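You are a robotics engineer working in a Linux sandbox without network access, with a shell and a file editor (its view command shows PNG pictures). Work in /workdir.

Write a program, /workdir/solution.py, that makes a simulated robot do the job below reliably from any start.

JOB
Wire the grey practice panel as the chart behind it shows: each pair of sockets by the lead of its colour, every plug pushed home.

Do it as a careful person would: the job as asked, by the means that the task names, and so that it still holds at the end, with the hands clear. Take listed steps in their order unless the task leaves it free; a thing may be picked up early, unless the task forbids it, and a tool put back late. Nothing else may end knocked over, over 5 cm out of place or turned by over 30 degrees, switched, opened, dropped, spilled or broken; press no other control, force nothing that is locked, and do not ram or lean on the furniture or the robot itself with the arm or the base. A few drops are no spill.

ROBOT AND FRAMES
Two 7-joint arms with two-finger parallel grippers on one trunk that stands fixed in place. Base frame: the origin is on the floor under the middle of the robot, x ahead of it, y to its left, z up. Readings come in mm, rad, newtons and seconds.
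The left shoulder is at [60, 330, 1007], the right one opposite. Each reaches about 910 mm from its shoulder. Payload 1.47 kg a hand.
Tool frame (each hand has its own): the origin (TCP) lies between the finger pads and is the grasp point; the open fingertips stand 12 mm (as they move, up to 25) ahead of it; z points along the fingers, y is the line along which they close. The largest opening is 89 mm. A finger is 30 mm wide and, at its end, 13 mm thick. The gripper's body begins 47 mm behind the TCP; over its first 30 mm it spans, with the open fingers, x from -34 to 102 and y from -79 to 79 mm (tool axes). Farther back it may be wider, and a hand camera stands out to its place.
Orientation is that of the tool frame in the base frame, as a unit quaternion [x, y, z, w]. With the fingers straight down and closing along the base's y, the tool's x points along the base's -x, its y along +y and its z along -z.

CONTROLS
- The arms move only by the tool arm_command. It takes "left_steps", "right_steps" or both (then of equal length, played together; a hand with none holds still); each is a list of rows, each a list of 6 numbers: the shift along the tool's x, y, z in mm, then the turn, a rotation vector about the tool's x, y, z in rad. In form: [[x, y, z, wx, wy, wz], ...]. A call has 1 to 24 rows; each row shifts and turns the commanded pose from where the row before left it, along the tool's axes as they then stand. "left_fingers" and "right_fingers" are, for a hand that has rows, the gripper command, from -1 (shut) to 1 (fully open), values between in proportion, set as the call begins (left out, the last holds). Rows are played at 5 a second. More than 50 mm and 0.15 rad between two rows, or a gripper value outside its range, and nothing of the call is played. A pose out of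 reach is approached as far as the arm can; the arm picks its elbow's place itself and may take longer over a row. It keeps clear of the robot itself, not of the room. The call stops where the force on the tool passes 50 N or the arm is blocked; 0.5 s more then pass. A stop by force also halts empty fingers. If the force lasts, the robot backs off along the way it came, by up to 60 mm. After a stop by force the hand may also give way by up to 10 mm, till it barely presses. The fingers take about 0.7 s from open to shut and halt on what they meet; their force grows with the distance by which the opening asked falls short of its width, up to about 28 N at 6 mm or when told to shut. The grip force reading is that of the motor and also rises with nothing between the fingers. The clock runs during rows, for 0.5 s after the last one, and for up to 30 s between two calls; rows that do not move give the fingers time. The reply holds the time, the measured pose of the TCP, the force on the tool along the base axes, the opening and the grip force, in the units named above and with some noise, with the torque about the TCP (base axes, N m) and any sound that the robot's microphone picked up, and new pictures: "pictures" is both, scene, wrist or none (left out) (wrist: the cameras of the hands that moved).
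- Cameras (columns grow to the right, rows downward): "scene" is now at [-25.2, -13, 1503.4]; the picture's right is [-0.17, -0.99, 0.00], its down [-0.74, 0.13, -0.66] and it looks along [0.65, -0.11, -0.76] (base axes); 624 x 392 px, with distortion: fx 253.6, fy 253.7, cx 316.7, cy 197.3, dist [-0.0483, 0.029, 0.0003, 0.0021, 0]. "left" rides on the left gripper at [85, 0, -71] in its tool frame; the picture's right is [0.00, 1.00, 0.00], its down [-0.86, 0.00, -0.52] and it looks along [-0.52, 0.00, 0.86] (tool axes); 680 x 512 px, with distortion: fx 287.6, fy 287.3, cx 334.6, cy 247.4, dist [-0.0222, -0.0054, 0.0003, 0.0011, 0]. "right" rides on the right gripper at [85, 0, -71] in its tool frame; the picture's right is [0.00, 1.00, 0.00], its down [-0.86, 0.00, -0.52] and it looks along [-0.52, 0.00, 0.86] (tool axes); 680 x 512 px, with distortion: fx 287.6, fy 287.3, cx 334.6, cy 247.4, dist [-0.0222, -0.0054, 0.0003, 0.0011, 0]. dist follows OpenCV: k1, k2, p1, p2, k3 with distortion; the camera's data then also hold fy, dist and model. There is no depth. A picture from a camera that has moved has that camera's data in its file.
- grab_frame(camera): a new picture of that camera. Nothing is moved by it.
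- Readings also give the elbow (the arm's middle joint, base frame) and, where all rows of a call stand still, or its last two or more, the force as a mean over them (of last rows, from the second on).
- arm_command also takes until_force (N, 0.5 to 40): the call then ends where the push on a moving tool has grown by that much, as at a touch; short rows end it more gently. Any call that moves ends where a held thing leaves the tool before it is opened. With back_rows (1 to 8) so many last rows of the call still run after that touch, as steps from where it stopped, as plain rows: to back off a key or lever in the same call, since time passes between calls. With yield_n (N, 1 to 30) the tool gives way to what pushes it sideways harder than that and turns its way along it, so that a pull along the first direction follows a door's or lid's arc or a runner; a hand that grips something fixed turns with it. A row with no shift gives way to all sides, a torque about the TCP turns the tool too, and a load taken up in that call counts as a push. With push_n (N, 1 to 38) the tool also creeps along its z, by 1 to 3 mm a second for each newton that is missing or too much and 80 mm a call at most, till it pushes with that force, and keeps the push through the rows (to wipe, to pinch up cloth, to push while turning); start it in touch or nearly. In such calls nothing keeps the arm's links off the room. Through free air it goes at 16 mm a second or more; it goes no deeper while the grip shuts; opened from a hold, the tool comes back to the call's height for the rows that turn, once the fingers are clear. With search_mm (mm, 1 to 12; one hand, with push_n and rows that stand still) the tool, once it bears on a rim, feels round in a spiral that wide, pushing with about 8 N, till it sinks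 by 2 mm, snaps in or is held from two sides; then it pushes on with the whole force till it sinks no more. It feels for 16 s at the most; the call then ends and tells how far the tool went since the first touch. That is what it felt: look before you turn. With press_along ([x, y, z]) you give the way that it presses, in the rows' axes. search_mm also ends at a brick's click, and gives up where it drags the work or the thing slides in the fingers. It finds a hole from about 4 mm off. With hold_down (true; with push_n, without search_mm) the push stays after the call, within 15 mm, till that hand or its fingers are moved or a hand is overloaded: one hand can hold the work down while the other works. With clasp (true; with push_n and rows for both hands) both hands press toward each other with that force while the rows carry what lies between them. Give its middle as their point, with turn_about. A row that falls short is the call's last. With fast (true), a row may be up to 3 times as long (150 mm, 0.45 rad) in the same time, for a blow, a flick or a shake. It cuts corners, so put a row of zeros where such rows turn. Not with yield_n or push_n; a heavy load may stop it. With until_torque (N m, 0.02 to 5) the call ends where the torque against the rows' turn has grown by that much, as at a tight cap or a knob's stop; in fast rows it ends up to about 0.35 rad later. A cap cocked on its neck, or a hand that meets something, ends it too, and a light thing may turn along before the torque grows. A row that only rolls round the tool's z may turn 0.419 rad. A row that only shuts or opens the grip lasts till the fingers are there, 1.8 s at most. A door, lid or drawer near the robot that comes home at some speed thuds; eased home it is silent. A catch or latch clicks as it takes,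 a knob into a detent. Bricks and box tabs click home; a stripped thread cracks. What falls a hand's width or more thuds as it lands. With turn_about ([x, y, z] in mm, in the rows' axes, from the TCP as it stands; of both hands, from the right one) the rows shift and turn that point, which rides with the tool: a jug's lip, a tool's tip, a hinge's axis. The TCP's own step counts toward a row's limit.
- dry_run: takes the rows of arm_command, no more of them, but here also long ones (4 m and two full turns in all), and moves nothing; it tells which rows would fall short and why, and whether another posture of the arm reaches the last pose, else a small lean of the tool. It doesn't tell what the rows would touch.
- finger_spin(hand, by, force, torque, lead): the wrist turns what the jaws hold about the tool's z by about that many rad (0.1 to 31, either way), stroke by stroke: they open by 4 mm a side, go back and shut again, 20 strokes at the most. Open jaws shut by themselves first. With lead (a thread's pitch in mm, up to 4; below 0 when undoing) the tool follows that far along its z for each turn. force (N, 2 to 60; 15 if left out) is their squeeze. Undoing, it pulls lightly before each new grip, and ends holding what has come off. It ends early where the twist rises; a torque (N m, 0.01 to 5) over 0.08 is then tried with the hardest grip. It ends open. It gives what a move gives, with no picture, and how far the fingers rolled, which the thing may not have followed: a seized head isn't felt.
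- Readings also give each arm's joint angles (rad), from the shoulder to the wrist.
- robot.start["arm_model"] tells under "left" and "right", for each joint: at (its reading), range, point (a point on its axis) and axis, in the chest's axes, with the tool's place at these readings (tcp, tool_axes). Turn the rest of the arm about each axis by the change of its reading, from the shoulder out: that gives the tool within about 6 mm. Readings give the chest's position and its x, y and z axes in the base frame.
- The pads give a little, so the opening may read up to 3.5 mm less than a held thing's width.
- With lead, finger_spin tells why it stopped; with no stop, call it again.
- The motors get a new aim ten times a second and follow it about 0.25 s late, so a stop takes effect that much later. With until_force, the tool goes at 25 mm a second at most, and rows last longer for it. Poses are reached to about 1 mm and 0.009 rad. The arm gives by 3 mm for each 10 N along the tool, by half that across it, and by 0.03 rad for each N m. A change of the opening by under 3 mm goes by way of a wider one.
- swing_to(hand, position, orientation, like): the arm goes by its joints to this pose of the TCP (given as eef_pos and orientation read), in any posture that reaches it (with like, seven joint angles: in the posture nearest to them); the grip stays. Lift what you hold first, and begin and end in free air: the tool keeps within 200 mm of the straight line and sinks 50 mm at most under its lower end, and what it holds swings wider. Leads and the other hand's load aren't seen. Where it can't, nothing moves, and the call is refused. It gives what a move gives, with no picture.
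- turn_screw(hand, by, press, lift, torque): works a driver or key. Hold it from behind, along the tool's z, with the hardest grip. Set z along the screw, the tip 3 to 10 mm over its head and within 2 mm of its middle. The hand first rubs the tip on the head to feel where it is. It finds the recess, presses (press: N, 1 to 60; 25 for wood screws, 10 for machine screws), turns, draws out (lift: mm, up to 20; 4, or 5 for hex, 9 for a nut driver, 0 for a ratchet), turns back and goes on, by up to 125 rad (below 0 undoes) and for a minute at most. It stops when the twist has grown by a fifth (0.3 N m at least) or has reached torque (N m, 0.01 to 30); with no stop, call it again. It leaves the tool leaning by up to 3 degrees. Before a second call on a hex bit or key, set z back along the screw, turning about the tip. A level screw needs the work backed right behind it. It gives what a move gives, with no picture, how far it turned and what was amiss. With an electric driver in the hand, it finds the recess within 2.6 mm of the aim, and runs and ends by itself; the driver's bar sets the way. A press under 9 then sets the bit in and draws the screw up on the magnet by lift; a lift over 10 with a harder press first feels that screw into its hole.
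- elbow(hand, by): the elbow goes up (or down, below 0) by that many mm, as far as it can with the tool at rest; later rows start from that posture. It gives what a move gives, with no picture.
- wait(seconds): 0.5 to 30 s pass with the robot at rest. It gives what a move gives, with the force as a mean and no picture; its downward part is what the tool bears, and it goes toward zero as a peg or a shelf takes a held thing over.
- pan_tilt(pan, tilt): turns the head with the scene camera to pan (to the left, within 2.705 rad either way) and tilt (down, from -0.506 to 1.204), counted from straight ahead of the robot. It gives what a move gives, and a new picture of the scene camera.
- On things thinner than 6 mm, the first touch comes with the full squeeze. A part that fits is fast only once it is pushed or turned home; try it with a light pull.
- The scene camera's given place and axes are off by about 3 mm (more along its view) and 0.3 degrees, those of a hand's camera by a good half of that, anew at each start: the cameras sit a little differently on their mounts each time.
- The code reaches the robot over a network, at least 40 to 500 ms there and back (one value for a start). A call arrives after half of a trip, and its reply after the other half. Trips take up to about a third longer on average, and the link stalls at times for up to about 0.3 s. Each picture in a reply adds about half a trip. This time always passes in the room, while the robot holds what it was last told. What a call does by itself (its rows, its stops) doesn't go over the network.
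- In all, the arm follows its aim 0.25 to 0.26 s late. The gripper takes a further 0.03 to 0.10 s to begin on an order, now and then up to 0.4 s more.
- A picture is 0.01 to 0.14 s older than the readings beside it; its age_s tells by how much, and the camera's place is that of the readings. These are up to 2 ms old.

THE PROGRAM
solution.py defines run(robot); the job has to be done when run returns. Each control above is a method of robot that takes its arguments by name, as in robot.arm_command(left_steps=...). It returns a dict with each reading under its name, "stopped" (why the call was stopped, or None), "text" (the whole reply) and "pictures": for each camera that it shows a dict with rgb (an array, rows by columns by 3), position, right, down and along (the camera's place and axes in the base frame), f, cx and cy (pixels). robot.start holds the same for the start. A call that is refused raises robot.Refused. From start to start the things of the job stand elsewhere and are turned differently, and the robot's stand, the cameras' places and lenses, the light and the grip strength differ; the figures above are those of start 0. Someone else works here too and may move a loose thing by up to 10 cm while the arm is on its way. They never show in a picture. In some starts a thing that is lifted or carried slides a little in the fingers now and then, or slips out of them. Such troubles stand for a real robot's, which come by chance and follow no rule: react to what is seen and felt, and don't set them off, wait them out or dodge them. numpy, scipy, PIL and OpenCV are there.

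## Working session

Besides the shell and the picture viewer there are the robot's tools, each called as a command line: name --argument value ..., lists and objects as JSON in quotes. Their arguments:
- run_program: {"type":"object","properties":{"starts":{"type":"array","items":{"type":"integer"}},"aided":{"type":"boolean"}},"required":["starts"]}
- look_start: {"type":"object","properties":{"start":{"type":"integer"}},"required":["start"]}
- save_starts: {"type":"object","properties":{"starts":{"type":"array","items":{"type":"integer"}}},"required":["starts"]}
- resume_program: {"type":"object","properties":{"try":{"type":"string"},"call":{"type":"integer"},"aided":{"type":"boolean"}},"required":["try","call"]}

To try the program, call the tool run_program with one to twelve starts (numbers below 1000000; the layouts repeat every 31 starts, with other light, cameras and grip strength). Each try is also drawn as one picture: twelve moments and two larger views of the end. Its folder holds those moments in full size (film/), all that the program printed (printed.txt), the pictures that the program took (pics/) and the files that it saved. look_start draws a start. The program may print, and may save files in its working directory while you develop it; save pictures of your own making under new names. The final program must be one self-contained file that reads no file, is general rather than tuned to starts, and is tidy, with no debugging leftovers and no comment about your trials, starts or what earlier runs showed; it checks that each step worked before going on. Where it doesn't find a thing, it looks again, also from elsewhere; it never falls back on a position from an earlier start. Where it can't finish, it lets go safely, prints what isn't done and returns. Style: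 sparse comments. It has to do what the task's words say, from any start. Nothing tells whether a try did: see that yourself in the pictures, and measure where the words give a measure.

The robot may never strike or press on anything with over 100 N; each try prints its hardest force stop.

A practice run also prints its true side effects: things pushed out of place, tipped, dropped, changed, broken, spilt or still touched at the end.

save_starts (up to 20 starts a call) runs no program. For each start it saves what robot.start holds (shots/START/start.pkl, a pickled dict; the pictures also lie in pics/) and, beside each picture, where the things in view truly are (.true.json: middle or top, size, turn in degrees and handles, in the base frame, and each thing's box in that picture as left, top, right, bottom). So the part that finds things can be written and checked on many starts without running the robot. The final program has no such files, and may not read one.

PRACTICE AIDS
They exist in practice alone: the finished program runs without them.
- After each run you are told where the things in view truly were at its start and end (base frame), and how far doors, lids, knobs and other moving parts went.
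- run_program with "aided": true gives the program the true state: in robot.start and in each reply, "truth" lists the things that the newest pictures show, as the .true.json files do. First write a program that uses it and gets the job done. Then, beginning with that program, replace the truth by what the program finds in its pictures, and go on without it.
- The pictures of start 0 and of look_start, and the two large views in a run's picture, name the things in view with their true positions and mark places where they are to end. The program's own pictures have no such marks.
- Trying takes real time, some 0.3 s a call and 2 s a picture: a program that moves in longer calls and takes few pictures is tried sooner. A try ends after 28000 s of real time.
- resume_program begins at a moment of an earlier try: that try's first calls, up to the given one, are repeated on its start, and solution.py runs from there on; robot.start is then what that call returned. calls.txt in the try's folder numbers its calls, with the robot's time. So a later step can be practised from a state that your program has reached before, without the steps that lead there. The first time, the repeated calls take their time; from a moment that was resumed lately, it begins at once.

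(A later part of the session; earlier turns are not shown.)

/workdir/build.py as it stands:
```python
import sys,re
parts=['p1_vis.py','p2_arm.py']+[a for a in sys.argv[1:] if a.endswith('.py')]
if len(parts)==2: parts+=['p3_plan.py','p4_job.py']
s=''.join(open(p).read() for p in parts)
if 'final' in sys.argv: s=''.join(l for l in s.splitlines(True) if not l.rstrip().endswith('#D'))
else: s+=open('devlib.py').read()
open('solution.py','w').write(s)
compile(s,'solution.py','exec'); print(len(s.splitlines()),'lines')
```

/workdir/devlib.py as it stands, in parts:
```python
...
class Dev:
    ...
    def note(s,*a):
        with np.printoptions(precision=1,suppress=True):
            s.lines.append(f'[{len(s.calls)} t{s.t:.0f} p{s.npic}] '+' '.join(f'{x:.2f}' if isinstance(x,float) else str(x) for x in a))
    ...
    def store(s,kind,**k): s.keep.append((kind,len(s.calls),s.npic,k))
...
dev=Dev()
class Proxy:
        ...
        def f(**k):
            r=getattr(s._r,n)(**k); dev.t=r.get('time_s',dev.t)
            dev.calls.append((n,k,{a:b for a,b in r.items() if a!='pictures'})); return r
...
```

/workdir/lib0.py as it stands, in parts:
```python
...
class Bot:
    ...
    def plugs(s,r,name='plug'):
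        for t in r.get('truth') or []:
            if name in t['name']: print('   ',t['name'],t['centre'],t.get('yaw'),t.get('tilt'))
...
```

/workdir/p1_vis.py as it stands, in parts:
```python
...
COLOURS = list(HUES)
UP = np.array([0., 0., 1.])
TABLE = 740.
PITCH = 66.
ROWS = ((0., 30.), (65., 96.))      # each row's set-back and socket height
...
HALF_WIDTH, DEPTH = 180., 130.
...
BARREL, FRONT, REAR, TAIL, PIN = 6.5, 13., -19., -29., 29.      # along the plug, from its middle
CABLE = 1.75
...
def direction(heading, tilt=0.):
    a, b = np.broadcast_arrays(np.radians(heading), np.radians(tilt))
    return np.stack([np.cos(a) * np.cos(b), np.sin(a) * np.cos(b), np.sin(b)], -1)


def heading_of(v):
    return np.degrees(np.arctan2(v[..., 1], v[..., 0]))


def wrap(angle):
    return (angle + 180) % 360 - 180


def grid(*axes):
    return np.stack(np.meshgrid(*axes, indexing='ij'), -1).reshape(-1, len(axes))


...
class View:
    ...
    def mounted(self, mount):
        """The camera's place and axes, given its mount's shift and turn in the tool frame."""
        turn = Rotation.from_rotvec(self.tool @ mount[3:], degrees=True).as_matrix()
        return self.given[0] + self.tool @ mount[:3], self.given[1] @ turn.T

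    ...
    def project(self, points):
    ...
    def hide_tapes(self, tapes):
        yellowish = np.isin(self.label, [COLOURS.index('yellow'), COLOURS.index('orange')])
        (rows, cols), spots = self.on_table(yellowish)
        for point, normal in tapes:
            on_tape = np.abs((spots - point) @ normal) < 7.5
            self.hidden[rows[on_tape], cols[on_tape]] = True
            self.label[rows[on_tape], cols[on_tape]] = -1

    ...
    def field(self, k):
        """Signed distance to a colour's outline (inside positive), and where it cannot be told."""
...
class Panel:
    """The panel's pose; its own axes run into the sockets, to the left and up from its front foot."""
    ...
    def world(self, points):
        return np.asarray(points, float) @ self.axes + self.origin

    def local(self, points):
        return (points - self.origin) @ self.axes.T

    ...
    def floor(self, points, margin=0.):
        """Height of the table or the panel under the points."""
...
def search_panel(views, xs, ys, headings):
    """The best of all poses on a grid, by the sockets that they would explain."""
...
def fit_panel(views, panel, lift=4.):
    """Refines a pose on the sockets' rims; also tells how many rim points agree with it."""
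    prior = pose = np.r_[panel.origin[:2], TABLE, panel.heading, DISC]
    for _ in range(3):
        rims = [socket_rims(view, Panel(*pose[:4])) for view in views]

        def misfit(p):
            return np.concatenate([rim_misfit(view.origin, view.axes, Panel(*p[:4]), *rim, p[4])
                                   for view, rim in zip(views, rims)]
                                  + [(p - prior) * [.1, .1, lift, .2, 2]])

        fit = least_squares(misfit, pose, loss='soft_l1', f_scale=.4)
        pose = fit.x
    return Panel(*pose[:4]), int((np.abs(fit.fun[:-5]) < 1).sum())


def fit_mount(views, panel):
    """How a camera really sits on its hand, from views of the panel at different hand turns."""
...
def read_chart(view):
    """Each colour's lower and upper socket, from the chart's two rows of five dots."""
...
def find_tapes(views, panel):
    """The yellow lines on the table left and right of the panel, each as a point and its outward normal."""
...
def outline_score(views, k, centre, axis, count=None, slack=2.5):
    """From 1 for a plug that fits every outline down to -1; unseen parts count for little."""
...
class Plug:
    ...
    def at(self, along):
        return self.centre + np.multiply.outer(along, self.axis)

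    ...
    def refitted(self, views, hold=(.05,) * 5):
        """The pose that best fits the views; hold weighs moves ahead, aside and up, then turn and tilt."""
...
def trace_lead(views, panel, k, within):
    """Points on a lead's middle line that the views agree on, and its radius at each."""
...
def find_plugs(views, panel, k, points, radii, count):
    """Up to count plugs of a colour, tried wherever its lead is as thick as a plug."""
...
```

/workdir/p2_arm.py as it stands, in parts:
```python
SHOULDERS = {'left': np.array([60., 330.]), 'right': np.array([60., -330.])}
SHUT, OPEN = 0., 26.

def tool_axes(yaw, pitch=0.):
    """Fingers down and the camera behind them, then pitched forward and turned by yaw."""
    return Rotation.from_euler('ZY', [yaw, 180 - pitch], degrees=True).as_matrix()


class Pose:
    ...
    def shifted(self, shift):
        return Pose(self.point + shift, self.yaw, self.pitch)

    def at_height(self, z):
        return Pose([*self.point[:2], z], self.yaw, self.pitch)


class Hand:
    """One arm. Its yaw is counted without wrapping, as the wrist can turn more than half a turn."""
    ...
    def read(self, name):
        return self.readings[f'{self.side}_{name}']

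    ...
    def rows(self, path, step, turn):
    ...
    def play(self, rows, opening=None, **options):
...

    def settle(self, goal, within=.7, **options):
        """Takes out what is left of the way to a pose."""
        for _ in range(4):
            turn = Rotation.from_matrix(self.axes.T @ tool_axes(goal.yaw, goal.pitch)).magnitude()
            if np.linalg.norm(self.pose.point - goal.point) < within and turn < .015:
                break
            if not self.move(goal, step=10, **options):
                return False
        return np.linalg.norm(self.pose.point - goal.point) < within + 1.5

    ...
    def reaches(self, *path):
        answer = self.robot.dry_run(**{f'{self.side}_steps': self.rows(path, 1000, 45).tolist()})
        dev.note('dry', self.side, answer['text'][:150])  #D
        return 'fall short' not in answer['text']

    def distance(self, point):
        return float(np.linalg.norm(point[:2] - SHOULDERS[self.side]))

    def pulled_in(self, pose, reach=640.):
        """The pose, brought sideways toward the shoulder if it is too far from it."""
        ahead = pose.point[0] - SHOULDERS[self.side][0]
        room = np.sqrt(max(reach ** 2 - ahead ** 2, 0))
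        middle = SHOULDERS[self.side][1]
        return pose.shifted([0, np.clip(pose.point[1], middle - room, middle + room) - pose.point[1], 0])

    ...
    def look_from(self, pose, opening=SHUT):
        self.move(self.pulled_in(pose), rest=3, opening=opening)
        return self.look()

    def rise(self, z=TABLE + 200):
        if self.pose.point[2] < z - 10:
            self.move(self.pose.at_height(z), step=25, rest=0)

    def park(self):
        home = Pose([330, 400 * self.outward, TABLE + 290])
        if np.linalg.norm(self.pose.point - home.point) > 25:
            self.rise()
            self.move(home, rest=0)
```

View /workdir/v/a.png

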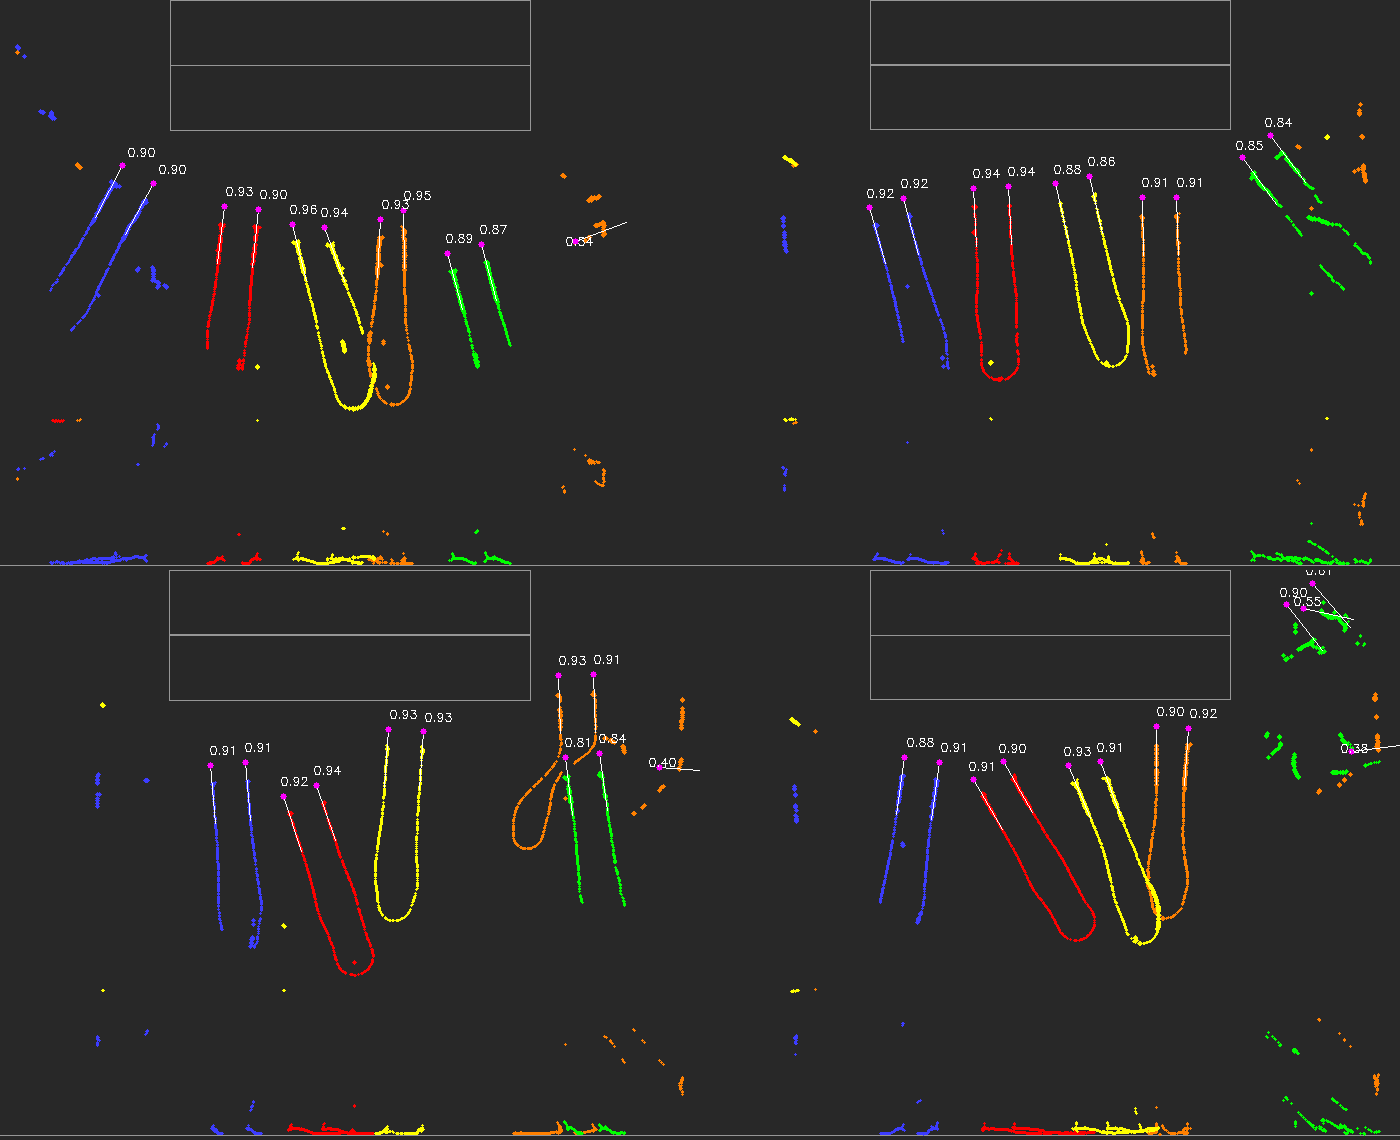

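```bash
cd /workdir; sed -i 's/^SHUT, OPEN = 0., 26./SHUT, OPEN = 0., 20./' p2_arm.py
cat > p3_plan.py <<'E'


HOME = 13.                  # a plug's middle stands so far before the face when it is home
BACK, REACH = 8.5, 19.5     # the TCP's place behind and above a held plug's middle
TIP, PAD_HALF, PAD = 25., 15., 7.
CARRY = TABLE + 118


class Bench:
    """The work place: the table before the panel as first seen, between its tapes."""

    def __init__(self, panel, tapes):
        self.front, self.tapes, self.margin = panel, tapes, 15.

    def beyond(self, points):
        sides = [(points - point) @ normal for point, normal in self.tapes]
        return np.max(sides + [np.abs(self.front.local(points)[..., 1]) - 400], 0)


class Scene:
    """What a set of views shows of the leads."""

    def __init__(self, views, panel, bench, wiring, snapped):
        self.views, self.panel, self.bench, self.wiring = views, panel, bench, wiring
        self.seated, self.loose, self.leads = {}, {}, {}
        for k, sockets in wiring.items():
            points, radii = trace_lead(views, panel, k, self.possible)
            self.leads[k], missing = points, 2
            for socket in sockets:
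                plug = self.plug_in(socket, k, socket in snapped)
                if plug:
                    self.seated[socket], missing = plug, missing - 1
                    radii = radii * (plug.distance(points) > 9)
            self.loose[k] = find_plugs(views, panel, k, points, radii, missing) if missing else []
        self.plugs = [*self.seated.values(), *itertools.chain(*self.loose.values())]

    def possible(self, points):
        x, y, z = np.moveaxis(self.panel.local(points), -1, 0)
        ceiling = np.where(np.abs(y) < HALF_WIDTH + 25, np.clip(125 + .45 * x, 40, 150), 35)
        return (z < ceiling) & (x > -340) & (x < DEPTH + 40) & (self.bench.beyond(points) < self.bench.margin)

    def plug_in(self, socket, k, expected):
        """The plug of this colour in a socket, if there is one."""
        ahead = self.panel.axes[0]
        centres = self.panel.socket(socket) - np.outer(HOME + np.arange(-2, 15), ahead)
        scores = outline_score(self.views, k, centres, np.tile(ahead, (len(centres), 1)), slack=5)
        plug = Plug(k, centres[scores.argmax()], ahead).refitted(self.views, (.05, .7, .7, .7, .7))
        if plug.score > .4 and np.abs(self.panel.axes @ (plug.centre - centres[0]))[1:].max() < 4:
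            return plug
        plug, shown = Plug(k, centres[2], ahead), []
        for view in self.views:
            pixel = view.pixel(view.project(plug.at(np.linspace(REAR, FRONT - 4, 8)))[0])
            shown += list((view.label[pixel] == k)[~view.field(k)[1][pixel]])
        return plug if expected and (len(shown) < 5 or np.mean(shown) > .6) else None

    def gap(self, socket):
        return (self.panel.socket(socket) - self.seated[socket].centre) @ self.panel.axes[0] - HOME

    def others(self, k):
        return np.concatenate([points for colour, points in self.leads.items() if colour != k])

    def barrels(self, but=None):
        spines = [plug.at(np.arange(REAR - 3, FRONT, 4)) for plug in self.plugs if plug is not but]
        return np.concatenate(spines + [np.zeros((0, 3))])

    def pins(self, but=None):
        spines = [plug.at(np.arange(FRONT + 3, PIN, 2)) for plug in self.plugs if plug is not but]
        return np.concatenate(spines + [np.zeros((0, 3))])


def frame_of(pose):
    return np.array([direction(pose.yaw), direction(pose.yaw + 90), UP])


def about(pose, points):
    """The points near a pose as ahead of it, left of it, and their heights."""
    q = (points - pose.point * [1, 1, 0]) @ frame_of(pose).T
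    return q[(np.abs(q[:, 0] + 30) < 140) & (np.abs(q[:, 1]) < 80)]


def crowding(points, places, half):
    """From 0 to 1, how far points reach into an upright shaft standing on each place."""
    places = np.atleast_2d(places)
    inside = (half - np.abs(points[:, :2] - places[:, None, :2])).min(-1, initial=99)
    reach = np.clip(np.minimum(inside, points[:, 2] - places[:, None, 2]) / 3.5, 0, 1)
    return np.sort(np.c_[reach, np.zeros((len(places), 3))], 1)[:, -3:].mean(1)


def fouls_panel(panel, pose, shifts):
    """Whether the gripper would meet the panel or its upper plugs, at each shift from a pose."""
    axes = tool_axes(pose.yaw, pose.pitch)
    fingers = np.r_[grid((-15, 0, 15), (-17, 0, 17), [TIP]), grid((-9, 9), (-27, 27), [0])]
    body = grid(np.linspace(-34, 102, 6), np.linspace(-58, 58, 5), [-47])
    fingers, body = ((part @ axes.T + pose.point) + shifts[:, None] for part in (fingers, body))
    x, y, z = np.moveaxis(panel.local(body), -1, 0)
    upper_plugs = (x > ROWS[1][0] - 45) & (np.abs(y) < 2 * PITCH + 10) & (z < ROWS[1][1] + 9)
    return ((fingers[..., 2] < panel.floor(fingers, 3) - .5).any(1)
            | (upper_plugs | (body[..., 2] < panel.floor(body, 3) + 2)).any(1))


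class Grip:
    """Where the fingers close on a lead, and the way in and out past the other cables."""

    def __init__(self, scene, k, target, heading, tilt=0., plug=None):
        self.colour, self.target, self.plug = k, target, plug
        panel, own = scene.panel, scene.leads[k]
        line = plug or Plug(k, target, direction(heading, tilt))
        own = own[line.distance(own, -45) > 9] if plug else own[np.linalg.norm(own - target, axis=1) > 24]
        soft = np.r_[scene.others(k), own, scene.pins(plug)]
        self.pose = Pose(target, heading, np.clip(tilt, -25, 25))
        half = np.array([PAD_HALF + 3, OPEN / 2 + PAD + 1.5])

        # The fingertips stop just above the table, or above a cable that lies flat under them.
        lying = crowding(about(self.pose, soft[soft[:, 2] < TABLE + 4.5]), [0, 0, 0], half - 1)[0] > .5
        lowest = panel.floor(target) + (4 if lying else 1 if plug else .3)
        along = tool_axes(heading, self.pose.pitch)[:, 2]
        clearance = -TIP * along[2] + PAD_HALF * abs(np.sin(np.radians(self.pose.pitch)))
        self.pose = self.pose.shifted(-along * max(REACH, (lowest + clearance - target[2]) / -along[2]))
        tips = self.pose.point[2] - clearance

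        soft, own = about(self.pose, soft[soft[:, 2] >= TABLE + 4.5]), about(self.pose, own)
        hard = about(self.pose, scene.barrels(plug)) + [0, 0, 5]
        low, high = max(tips, TABLE + 5), max(tips, line.at([REAR, FRONT])[:, 2].max() + BARREL + 2.5)
        entries = np.array([[0, 0, tips]])
        if plug:
            entries = np.r_[entries, grid(np.arange(-120, 50, 4), [0], [low]),
                            grid(np.arange(-60, 61, 6), np.arange(-42, 43, 6), [high])]
        shifts = np.c_[entries[:, :2], entries[:, 2] - tips] @ frame_of(self.pose)
        length = np.linalg.norm(entries[:, :2], axis=1)
        cost = crowding(soft, entries - [0, 0, 2.5], half) + 9 * fouls_panel(panel, self.pose, shifts)
        cost += .1 * (length > 0) + .003 * length + .1 * (entries[:, 0] > 0) + .1 * (entries[:, 2] > low)
        for level in np.unique(entries[:, 2]):
            cost[entries[:, 2] == level] += crowding(soft[soft[:, 2] < level + 1.5], [0, 0, tips - 2.5], half)
        swept = [entries * [share, share, 1] for share in np.linspace(0, 1, 5)]
        cost += 1.5 * np.max([crowding(hard, places, half + 2.5) for places in swept], 0)
        cost += .6 * np.max([crowding(own, places, half) for places in swept], 0)
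        best = cost.argmin()
        self.cost = (cost[best] + 1.5 * crowding(hard, [0, 0, tips], half + 2.5)[0] + .15 * lying
                     + 9 * fouls_panel(panel, self.pose, np.zeros((1, 3)))[0])
        self.entry = self.pose.shifted(shifts[best])
        self.over = self.pose.shifted(shifts[best, 2] * UP)

        # Before it is lifted, the plug is drawn back from under what hangs over its front.
        draws = np.arange(0, 45, 5.) * (entries[best, 0] <= 0)
        fronts = np.c_[entries[best, 0] + 26 - draws, 0 * draws + entries[best, 1], 0 * draws + target[2]]
        draw = draws[(crowding(soft, fronts, np.array([18, 11])) + .005 * draws).argmin()]
        self.exit = self.entry.shifted(UP - draw * direction(heading))

    def turn_to(self, yaw):
        self.pose.yaw = self.entry.yaw = self.over.yaw = self.exit.yaw = yaw
        return self


def grip_on(scene, plug):
    if abs(plug.tilt) < 4 and plug.centre[2] < TABLE + BARREL + 2:
        centre, tilt = np.r_[plug.centre[:2], TABLE + BARREL], 0.
    else:
        centre, tilt = plug.centre, plug.tilt
    target = centre - BACK * direction(plug.heading, tilt)
    return Grip(scene, plug.colour, target, plug.heading, tilt, plug)


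def cable_grips(scene, k, plug):
    """Pinches on the cable near a loose plug or, if none is seen, far from the seated one."""
    points = scene.leads[k]
    seated = [scene.seated[socket] for socket in scene.wiring[k] if socket in scene.seated]
    if len(points) < 30:
        return []
    if plug:
        rank = np.abs(np.linalg.norm(points - plug.at(TAIL), axis=1) - 25)
    else:
        rank = np.linalg.norm(points - (seated[0].centre if seated else scene.panel.origin), axis=1)
        rank = rank.max() - rank
    for other in seated + scene.loose[k]:
        rank[other.distance(points) < (45 if other in seated else 19)] = np.inf
    grips = []
    while rank.min() < 130 and len(grips) < 10:
        i = rank.argmin()
        apart = np.linalg.norm(points - points[i], axis=1)
        near = points[apart < 13]
        _, spread, axes = np.linalg.svd(near - near.mean(0), full_matrices=False)
        if len(near) > 12 and spread[1] < .3 * spread[0] and abs(axes[0, 2]) < .6:
            grips.append(Grip(scene, k, near.mean(0), float(heading_of(axes[0]))))
            grips[-1].cost += .004 * rank[i]
        rank[apart < 14] = np.inf
    return grips


def free_spot(scene, k, hands, socket, yaw=None):
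    """Where to lay a plug down: in the clear, in the hands' reach, and within its lead's length."""
    front = scene.bench.front
    turns = np.arange(-60, 61, 30) + front.heading if yaw is None else [yaw]
    trials = grid(np.arange(-190, -70, 12.), np.arange(-300, 301, 12.), turns)
    spots, axes = front.world(trials * [1, 1, 0]) * [1, 1, 0] + TABLE * UP, direction(trials[:, 2])
    spines = spots[:, None] + np.linspace(-30, 36, 6)[:, None] * axes[:, None]
    room = cKDTree(np.r_[scene.others(k), scene.barrels(), [UP]][:, :2]).query(spines[..., :2])[0].min(1)
    cost = 2 * np.clip(1 - room / 36, 0, 1) + 9 * (scene.bench.beyond(spines).max(1) > -20)
    cost += 9 * (scene.panel.floor(spines, 30) > TABLE).any(1) + .002 * np.abs(trials[:, 0] + 160)
    cost += .003 * np.abs(wrap(trials[:, 2] - front.heading))
    cost += .001 * np.linalg.norm(spots - scene.panel.socket(socket), axis=1)
    for hand in hands:
        cost += .05 * np.maximum(np.linalg.norm(spots[:, :2] - SHOULDERS[hand.side], axis=1) - 680, 0)
    for end in scene.wiring[k]:
        if end in scene.seated:
            cost += .03 * np.maximum(np.linalg.norm(spots - 20 * axes - scene.seated[end].at(TAIL), axis=1) - 190, 0)
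    cost += 9 * np.abs(hands[0].yaw_for(spots, trials[:, 2]) - trials[:, 2]) / 360 * (yaw is None)
    return Pose(spots[cost.argmin()], trials[cost.argmin(), 2])


def way_to_socket(scene, k, near):
    """The shift aside at which a held plug comes down clear of the cables before its socket."""
    soft = about(near, scene.others(k))
    sides = np.arange(-36, 37, 4.)
    tips = near.point[2] - TIP
    cost = (crowding(soft, np.c_[0 * sides, sides, 0 * sides + tips], np.array([20, 17]))
            + crowding(soft, np.c_[0 * sides + 28, sides, 0 * sides + tips], np.array([16, 10]))
            + .1 * (sides != 0) + .006 * np.abs(sides))
    return sides[cost.argmin()] * direction(near.yaw + 90)


def disturbance(scene, k):
    """How much wiring this lead next would cover or sweep over the other loose plugs."""
    panel = scene.panel
    lower, upper = (panel.local(panel.socket(socket))[1] for socket in scene.wiring[k])
    own = np.mean([panel.local(plug.centre)[1] for plug in scene.loose[k]] or [lower])
    cost = 0.
    for plug in itertools.chain(*(plugs for colour, plugs in scene.loose.items() if colour != k)):
        x, y, _ = panel.local(plug.centre)
        cost += .2 * (x > -170 and min(lower, upper) - 15 < y < max(lower, upper) + 15)
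        cost += .1 * (min(lower, own) < y < max(lower, own))
    return cost
E
python3 - <<'E'
s=open('/workdir/p2_arm.py').read()
s=s.replace('''    def pulled_in(''','''    def yaw_for(self, point, heading):
        """The heading as a yaw on the side to which the wrist is free to turn."""
        bearing = heading_of(point[..., :2] - SHOULDERS[self.side])
        return bearing + self.outward * ((self.outward * (heading - bearing) + 32) % 360 - 32)

    def pulled_in(''')
s=s.replace("self.move(self.pulled_in(pose), rest=3, opening=opening)","self.move(pose, rest=3, opening=opening)")
s=s.replace("def settle(self, goal, within=.7, **options):","def settle(self, goal, within=1., **options):")
s=s.replace("for _ in range(4):\n            turn","for _ in range(3):\n            turn")
s=s.replace("if not self.move(goal, step=10, **options):","if not self.move(goal, step=10, rest=0, **options):")
open('/workdir/p2_arm.py','w').write(s)
E
cat > p4_job.py <<'E'


SURVEY = (((-150, 100, 220), 15), ((-150, -100, 220), 15), ((-45, 0, 220), 0))
TURNED = (((-160, 100, 220), -28, 15), ((-160, -100, 220), 28, 15), ((-60, 0, 220), 0, 0),
          ((-70, 0, 140), 0, 10))
LIGHT, PULL, PUSH = 4., 5., 13.     # N


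class Unfinished(Exception):
    pass


class Move:
    """A hand takes a lead by a grip, toward a socket; if not direct, it only lays it down nearer."""

    def __init__(self, cost, hand, grip, socket, direct):
        self.cost, self.hand, self.grip, self.socket, self.direct = cost, hand, grip, socket, direct


class Job:
    def __init__(self, robot):
        readings = dict(robot.start)
        self.hands = [Hand(robot, side, readings) for side in SHOULDERS]
        self.hand = self.hands[1]
        self.panel = self.bench = self.scene = None
        self.wiring, self.snapped, self.pushed, self.failures = {}, set(), [], []
        self.aside = 0.

    def use(self, hand):
        for other in self.hands:
            if other is not hand:
                other.park()
        self.hand = hand
        return hand

    def nearest(self, point):
        return min(self.hands, key=lambda hand: hand.distance(point))

    def set_up(self):
        for y in (0, -220, 220):
            hand = self.use(self.hands[int(y <= 0)])
            view = hand.look_from(Pose([420, y, TABLE + 230], 0, 20))
            score, panel = search_panel([view], np.arange(440, 780, 2.5), y + np.arange(-300, 300, 2.5),
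                                        np.arange(-30, 31.))
            if score > 4:
                self.panel = fit_panel([view], panel, lift=.3)[0]
                break
        else:
            raise Unfinished('the panel was not found')
        for hand in sorted(self.hands, key=lambda hand: hand is not self.hand):
            views = self.calibrate(self.use(hand))
        self.bench = Bench(self.panel, find_tapes(views[:3], self.panel))
        for x, y, z in ((-110, 0, 360), (-150, 60, 400), (-80, -60, 340), (-180, 0, 330)):
            self.wiring = read_chart(self.look([x, y, z], 0, 55))
            if self.wiring:
                return
        raise Unfinished('the chart could not be read')

    def look(self, place, yaw, pitch):
        pose = Pose(self.panel.world(place), self.panel.heading + yaw, pitch)
        return self.hand.look_from(self.hand.pulled_in(pose))

    def calibrate(self, hand):
        for _ in range(3):
            views = [self.look(*pose) for pose in TURNED]
            mount, panel, misfit = fit_mount(views, self.panel)
            dev.note('mount', hand.side, mount[:3], mount[3:] * 100, misfit, panel.world([65, 0, 0]), panel.heading)  #D
            if misfit < .3:
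                hand.mount, self.panel = mount, panel
                for view in views:
                    view.origin, view.axes = view.mounted(mount)
                return views
            self.find_panel_again(views[2:])
        raise Unfinished('the sockets could not be measured')

    def find_panel_again(self, views):
        (x, y, _), heading = self.panel.origin, self.panel.heading
        shifts = np.arange(-130, 130, 2.5)
        score, panel = search_panel(views, x + shifts, y + shifts, heading + np.arange(-35, 36.))
        if score > 1.5:
            self.panel = fit_panel(views, panel)[0]

    def survey(self, aside, back=0.):
        poses = [Pose(self.panel.world([x - back, y + aside, z]), self.panel.heading, pitch)
                 for (x, y, z), pitch in SURVEY]
        if max(self.hand.distance(pose.point) for pose in poses) > 720:
            self.use(self.nearest(poses[2].point))
        hand = self.hand
        shift = max((hand.pulled_in(pose, 670).point - pose.point for pose in poses), key=np.linalg.norm)
        poses[:2] = sorted(poses[:2], key=lambda pose: abs(pose.point[1] - hand.pose.point[1]))
        views = [hand.look_from(pose.shifted(shift)) for pose in poses]
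        for view in views:
            view.hide_tapes(self.bench.tapes)
        fits = [fit_panel(views, Panel(*self.panel.world([0, slip, 0]), self.panel.heading))
                for slip in (0, PITCH, -PITCH)]
        if fits[0][1] >= max(40, fits[1][1], fits[2][1]):
            self.panel = fits[0][0]
        else:
            self.find_panel_again(views)
        self.scene = Scene(views, self.panel, self.bench, self.wiring, self.snapped)
        self.snapped &= {socket for socket in self.scene.seated if self.scene.gap(socket) < 3.5}
        dev.note('SURVEY', self.panel.world([65, 0, 0]), self.panel.heading, [f[1] for f in fits], 'seated', {s: '%.1f/%.2f' % (self.scene.gap(s), p.score) for s, p in self.scene.seated.items()})  #D
        dev.note('  loose', ' '.join('%s(%d,%d,%.1f h%d t%d %.2f)' % (COLOURS[p.colour][0], *self.panel.local(p.centre), p.heading, p.tilt, p.score) for ps in self.scene.loose.values() for p in ps))  #D
        dev.store('scene', panel=[*self.panel.origin, self.panel.heading], mounts={h.side: h.mount for h in self.hands}, tapes=self.bench.tapes, front=[*self.bench.front.origin, self.bench.front.heading], snapped=set(self.snapped), wiring=self.wiring, leads=self.scene.leads, plugs=[(p.colour, p.centre, p.axis, p.score) for p in self.scene.plugs])  #D

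    def is_home(self, socket):
        return socket in self.snapped or (socket in self.scene.seated and self.scene.gap(socket) < 1.5
                                          and self.pushed.count(socket) >= 2)

    def open_ends(self):
        return [(k, socket) for k, sockets in self.wiring.items() for socket in sockets
                if not (self.scene and self.is_home(socket))]

    def moves(self):
        """All that could be done next, the best first. A lead's lower plug goes in before its upper."""
        scene, moves = self.scene, []
        for k, (lower, upper) in self.wiring.items():
            empty = [socket for socket in (lower, upper) if socket not in scene.seated]
            if not empty:
                continue
            base = disturbance(scene, k) + 1.5 if len(empty) == 2 else 0
            grips = [grip_on(scene, plug) for plug in scene.loose[k]]
            leftmost = max(grips, key=lambda grip: grip.target[1], default=None)
            for grip in grips:
                crossed = len(grips) == 2 and (grip is leftmost) != (lower[1] < upper[1])
                cost = base + .15 * crossed + 1.5 * max(.75 - grip.plug.score, 0)
                if abs(grip.plug.tilt) < 28:
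                    moves += self.by_each_hand(cost, grip, empty[0], True)
                moves += self.by_each_hand(cost + .6 + abs(grip.plug.tilt) / 100, grip, empty[0], False)
            for plug in scene.loose[k] or [None]:
                for grip in cable_grips(scene, k, plug):
                    moves += self.by_each_hand(base + (.9 if plug else 1.8), grip, empty[0], False)
        return sorted((move for move in moves if move.cost < 9), key=lambda move: move.cost)

    def by_each_hand(self, cost, grip, socket, direct):
        cost += grip.cost + .7 * sum(k == grip.colour and np.linalg.norm(place - grip.target) < 12
                                     for k, place in self.failures)
        moves = []
        for hand in self.hands:
            reach = hand.distance(grip.pose.point)
            if direct:
                reach = max(reach, hand.distance(self.seat(socket).point))
            turn = abs(self.yaw_of(hand, grip))
            if reach < 760:
                moves.append(Move(cost + max(reach - 640, 0) / 500 + .3 * (reach > 715) + turn / 500
                                  + .05 * (hand is not self.hand), hand, grip, socket, direct))
        return moves

    @staticmethod
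    def yaw_of(hand, grip):
        headings = [grip.pose.yaw] if grip.plug else [grip.pose.yaw, grip.pose.yaw + 180]
        return min((hand.yaw_for(grip.pose.point, heading) for heading in headings), key=abs)

    def seat(self, socket, reach=REACH):
        """The hand's pose with a held plug home in a socket."""
        return Pose(self.panel.socket(socket) + [-HOME - BACK, 0, reach] @ self.panel.axes, self.panel.heading)

    def feasible(self, move):
        hand = self.use(move.hand)
        grip = move.grip.turn_to(self.yaw_of(hand, move.grip))
        path = [grip.entry.at_height(TABLE + 200), grip.entry, grip.pose, grip.exit.at_height(CARRY)]
        if move.direct:
            seat = self.seat(move.socket)
            path += [seat.at_height(CARRY + 25), seat.shifted(8 * self.panel.axes[0])]
        return hand.reaches(*path)

    def work(self):
        looks = itertools.cycle([(170, 0), (-170, 0), (0, 70), (0, 0)])
        idle = 0
        self.survey(0)
        for _ in range(45):
            if not self.open_ends():
                return
            proud = [socket for _, socket in self.open_ends() if socket in self.scene.seated
                     and self.pushed.count(socket) < 5]
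            if proud:
                self.push_again(proud[0])
            else:
                move = next((move for move in self.moves()[:12] if self.feasible(move)), None)
                if move is None or (move.cost > 1.7 and not move.grip.plug and not idle):
                    idle += 1
                    if idle > 8:
                        raise Unfinished('no way to take the remaining plugs was found')
                    self.bench.margin = 15 if idle <= 4 else 130
                    self.survey(*next(looks))
                    continue
                idle = 0
                self.carry_out(move)
            self.survey(self.aside)
        raise Unfinished('too many tries')

    def carry_out(self, move):
        hand, k = move.hand, move.grip.colour
        dev.note('MOVE', COLOURS[k], move.socket, hand.side, 'direct' if move.direct else 'shift', 'plug' if move.grip.plug else 'cable', move.cost, self.panel.local(move.grip.target), 'yaw %.0f' % move.grip.pose.yaw)  #D
        rest = [plug for plug in self.scene.loose[k] if plug is not move.grip.plug]
        rest = rest or [plug for colour, plugs in self.scene.loose.items() if colour != k for plug in plugs]
        self.aside = np.clip(.5 * np.mean([self.panel.local(plug.centre)[1] for plug in rest] or [0]), -110, 110)
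        grip = self.look_closer(move)
        done = grip is not None and self.take(grip)
        if done:
            reach = float((grip.target - hand.pose.point) @ hand.axes[:, 2])
            firm = move.direct and 11.5 < hand.read('grip_width') < 14.2
            done = self.plug_in(grip, move.socket, reach) if firm else self.lay_aside(grip, move.socket, reach)
        if not done:
            dev.note('FAILED')  #D
            self.failures.append((k, (grip or move.grip).target))
        self.let_go()

    def look_closer(self, move):
        """The grip as planned again with a view from above it; None if the lead is no longer there."""
        hand, grip, views = move.hand, move.grip, list(self.scene.views)
        k = grip.colour
        for _ in range(2):
            above = Pose([*grip.pose.point[:2], max(CARRY, grip.pose.point[2] + 70)], grip.pose.yaw)
            hand.move(above.at_height(max(above.point[2], TABLE + 190)), rest=0, opening=OPEN)
            views.append(hand.look_from(above, OPEN))
            views[-1].hide_tapes(self.bench.tapes)
            self.scene = Scene(views, self.panel, self.bench, self.wiring, self.snapped)
            if grip.plug:
                grips = [grip_on(self.scene, plug) for plug in self.scene.loose[k]
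                         if outline_score(views[-1:], k, plug.centre, plug.axis, slack=5) > .3]
            else:
                grips = [new for plug in self.scene.loose[k] or [None] for new in cable_grips(self.scene, k, plug)]
            grips = [new for new in grips if np.linalg.norm(new.target - grip.target) < 20 and new.cost < 9]
            if not grips:
                return None
            new = min(grips, key=lambda new: new.cost + np.linalg.norm(new.target - grip.target) / 20)
            turn = wrap(new.pose.yaw - grip.pose.yaw) if grip.plug else wrap(2 * (new.pose.yaw - grip.pose.yaw)) / 2
            dev.note('  closer', new.target - grip.target, 'turn', float(turn), 'pitch', new.pose.pitch, 'cost', float(grip.cost), float(new.cost), 'entry', frame_of(new.pose) @ (new.entry.point - new.pose.point), 'exit', frame_of(new.pose) @ (new.exit.point - new.pose.point), 'z', new.pose.point[2], new.plug and new.plug.score)  #D
            if new.cost > grip.cost + .6:
                return None
            grip = new.turn_to(grip.pose.yaw + turn)
            if abs(turn) < 12:
                return grip
            if not hand.reaches(grip.entry, grip.pose):
                return None
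        return None

    def take(self, grip):
        hand = self.hand
        above = grip.entry.at_height(hand.pose.point[2])
        ready = grip.entry.at_height(max(grip.entry.point[2], grip.pose.point[2] + 17))
        if not (hand.move(above, ready, rest=0, until_force=LIGHT) and hand.settle(ready, until_force=LIGHT)):
            return False
        hand.move(grip.entry, grip.over, grip.pose, step=10, rest=0, until_force=LIGHT)
        if np.linalg.norm(hand.pose.point - grip.pose.point) < 4:
            width = hand.grip(SHUT)
            dev.note('  width', width)  #D
            if (4 < width < 14.6) if grip.plug else (.8 < width < 6):
                return True
            hand.grip(OPEN)
        if np.linalg.norm((hand.pose.point - grip.entry.point)[:2]) > 4:
            hand.move(hand.pose.at_height(grip.over.point[2]), grip.entry, rest=0, until_force=LIGHT)
        return False

    def carry(self, grip, *path):
        """Draws the held lead out and along the path. Where it catches, it is brought back."""
        hand = self.hand
        height = max(CARRY, grip.pose.point[2] + 40)
        lifted = Pose([*grip.exit.point[:2], height], grip.exit.yaw)
        clear = lifted.shifted(-max(self.panel.local(lifted.point)[0] + 60, 0) * self.panel.axes[0])
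        path = [grip.over.shifted(UP), grip.exit, lifted, clear, *path]
        caught = sum(k == grip.colour for k, _ in self.failures)
        if hand.move(*path, rest=0, until_force=min(PULL + caught, 9)) and self.holds():
            return True
        if self.holds():
            here = hand.pose
            if np.linalg.norm((here.point - grip.exit.point)[:2]) > 30 and here.point[2] > height - 45:
                hand.move(here.at_height(max(height, here.point[2])), clear, lifted, rest=0, until_force=PULL + 3)
            hand.move(Pose([*hand.pose.point[:2], grip.pose.point[2]], hand.pose.yaw, grip.pose.pitch),
                      rest=0, until_force=LIGHT)
        return False

    def holds(self):
        return self.hand.read('grip_width') > .8

    def spot_for(self, grip, socket, reach):
        hands = [self.hand, self.nearest(self.seat(socket).point)]
        yaw = None if grip.plug else self.hand.pose.yaw
        spot = free_spot(self.scene, grip.colour, hands, socket, yaw)
        dev.note('  spot', self.panel.local(spot.point), spot.yaw)  #D
        return spot.at_height(TABLE + max(TIP + 1, reach + (BARREL if grip.plug else CABLE)))

    def lay_aside(self, grip, socket, reach):
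        spot = self.spot_for(grip, socket, reach)
        if not self.carry(grip, spot.at_height(CARRY)):
            return False
        self.hand.move(spot, rest=0, until_force=LIGHT)
        return True

    def plug_in(self, grip, socket, reach):
        hand, panel, k = self.hand, self.panel, grip.colour
        ahead = panel.axes[0]
        near = self.seat(socket, reach).shifted(-23 * ahead)
        down = near.shifted(way_to_socket(self.scene, k, near))
        above = down.at_height(max(CARRY, near.point[2] + 22))
        dev.note('  side', panel.axes @ (down.point - near.point), 'reach', reach)  #D

        # If the other plug will be dragged along, it is led round the cables that hang before the panel.
        detour = []
        if any(np.linalg.norm(plug.centre - near.point) > 260 for plug in self.scene.loose[k]):
            detour = [Pose(panel.world([-195, panel.local(pose.point)[1], CARRY - TABLE]), pose.yaw)
                      for pose in (grip.exit, above)]
        if not self.carry(grip, *detour, above):
            return False
        if hand.move(down, near, rest=1, until_force=PULL) and self.holds():
            hand.settle(near, until_force=PULL)
            offset = self.check_hold(k, socket, reach)
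            if offset is not None and self.find_hole(socket, near.shifted(offset)):
                return True
        if self.holds():
            spot = self.spot_for(grip, socket, reach)
            hand.move(near, down, above, spot.at_height(CARRY), rest=0, until_force=PULL + 3)
            hand.move(hand.pose.at_height(spot.point[2]), rest=0, until_force=LIGHT)
        return False

    def check_hold(self, k, socket, reach):
        """The shift that lines the pin up with its socket; None if the plug or the panel has moved."""
        hand = self.hand
        hand.play(np.zeros((1, 6)))
        view = hand.look()
        meant = Plug(k, hand.pose.point + hand.axes @ [-BACK, 0, reach], -hand.axes[:, 0])
        held = meant.refitted([view], (.1, .1, .6, 2, .6))
        panel, agreeing = fit_panel([view], self.panel, lift=20)
        moved = self.panel.axes @ (panel.socket(socket) - self.panel.socket(socket))
        slipped = self.panel.axes @ (held.centre - meant.centre)
        dev.note('  hold', slipped, 'tilt', held.tilt, 'score', held.score, 'rims', agreeing, moved)  #D
        if held.score < .25 or np.linalg.norm(slipped) > 7 or (agreeing > 25 and np.linalg.norm(moved) > 6):
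            return None
        return self.panel.axes[1] * moved[1] * (agreeing > 25)

    def push(self, socket, line, force):
        """Pushes along a socket's line; tells how far short of home the hand then is."""
        hand, ahead = self.hand, self.panel.axes[0]
        home = self.seat(socket).point
        goal = line.shifted(ahead * ((home - line.point) @ ahead + 14))
        reply = hand.play(hand.rows([goal], 2, 6.5), until_force=force)
        dev.moved(hand, goal, reply, force)  #D
        short = float((home - hand.pose.point) @ ahead)
        dev.note('  push', short, self.panel.axes @ (hand.pose.point - line.point))  #D
        if 'snap' in reply['text'] and short < 8:
            self.snapped.add(socket)
        return short

    def find_hole(self, socket, near):
        hand = self.hand
        for left, up in ((0, 0), (0, 2.7), (0, -2.7), (2.7, 0), (-2.7, 0), (0, 5.4), (0, -5.4)):
            line = near.shifted([0, left, up] @ self.panel.axes)
            hand.settle(line, until_force=PULL)
            short = self.push(socket, line, PUSH)
            if socket not in self.snapped and -6 < short < 9 and self.holds():
                short = self.push(socket, hand.pose, PUSH)
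                self.pushed.append(socket)
            if socket in self.snapped or -6 < short < 9:
                return True
            hand.move(line, step=5, rest=0)
            if short <= -6 or not self.holds():
                break
        return False

    def push_again(self, socket):
        """Takes a plug that stands in its socket once more and pushes it home."""
        seat = self.seat(socket)
        hand = self.use(self.nearest(seat.point))
        pose = seat.shifted(-(max(self.scene.gap(socket), 0) + 1) * self.panel.axes[0])
        down = pose.shifted(way_to_socket(self.scene, self.scene.seated[socket].colour, pose) * 0)
        dev.note('PUSH AGAIN', socket)  #D
        hand.move(down.at_height(TABLE + 190), rest=0, opening=OPEN)
        ready = pose.shifted(17 * UP)
        if (hand.move(ready, rest=0, until_force=LIGHT) and hand.settle(ready, until_force=LIGHT)
                and hand.move(pose, step=10, rest=0, until_force=LIGHT) and hand.grip(SHUT) > 11):
            self.push(socket, hand.pose, PUSH + 3)
        self.pushed.append(socket)
        self.let_go()

    def let_go(self):
        hand = self.hand
        if hand.read('grip_width') < OPEN - 3:
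            hand.grip(OPEN)
        for _ in range(3):
            here = hand.pose
            if here.point[2] > CARRY + 30 or hand.move(here.shifted(45 * UP), rest=0, until_force=LIGHT):
                break
            hand.move(here.shifted(-12 * direction(here.yaw)), rest=0, opening=OPEN + 10, until_force=LIGHT)
        hand.rise()

    def finish(self):
        if self.hand.pose.point[2] < TABLE + 150:
            self.let_go()
        self.hand.park()


def run(robot):
    job = Job(robot)
    try:
        job.set_up()
        job.work()
        print('All ten plugs are home.')
    except (Unfinished, robot.Refused) as trouble:
        left = [f'{COLOURS[k]} in {("lower", "upper")[row]} socket {col + 1}' for k, (row, col) in job.open_ends()]
        print(f'Stopped: {trouble}. Not done: {", ".join(left) or "all leads"}.')
    job.finish()
E
python3 build.py
```

```text
1312 lines
```

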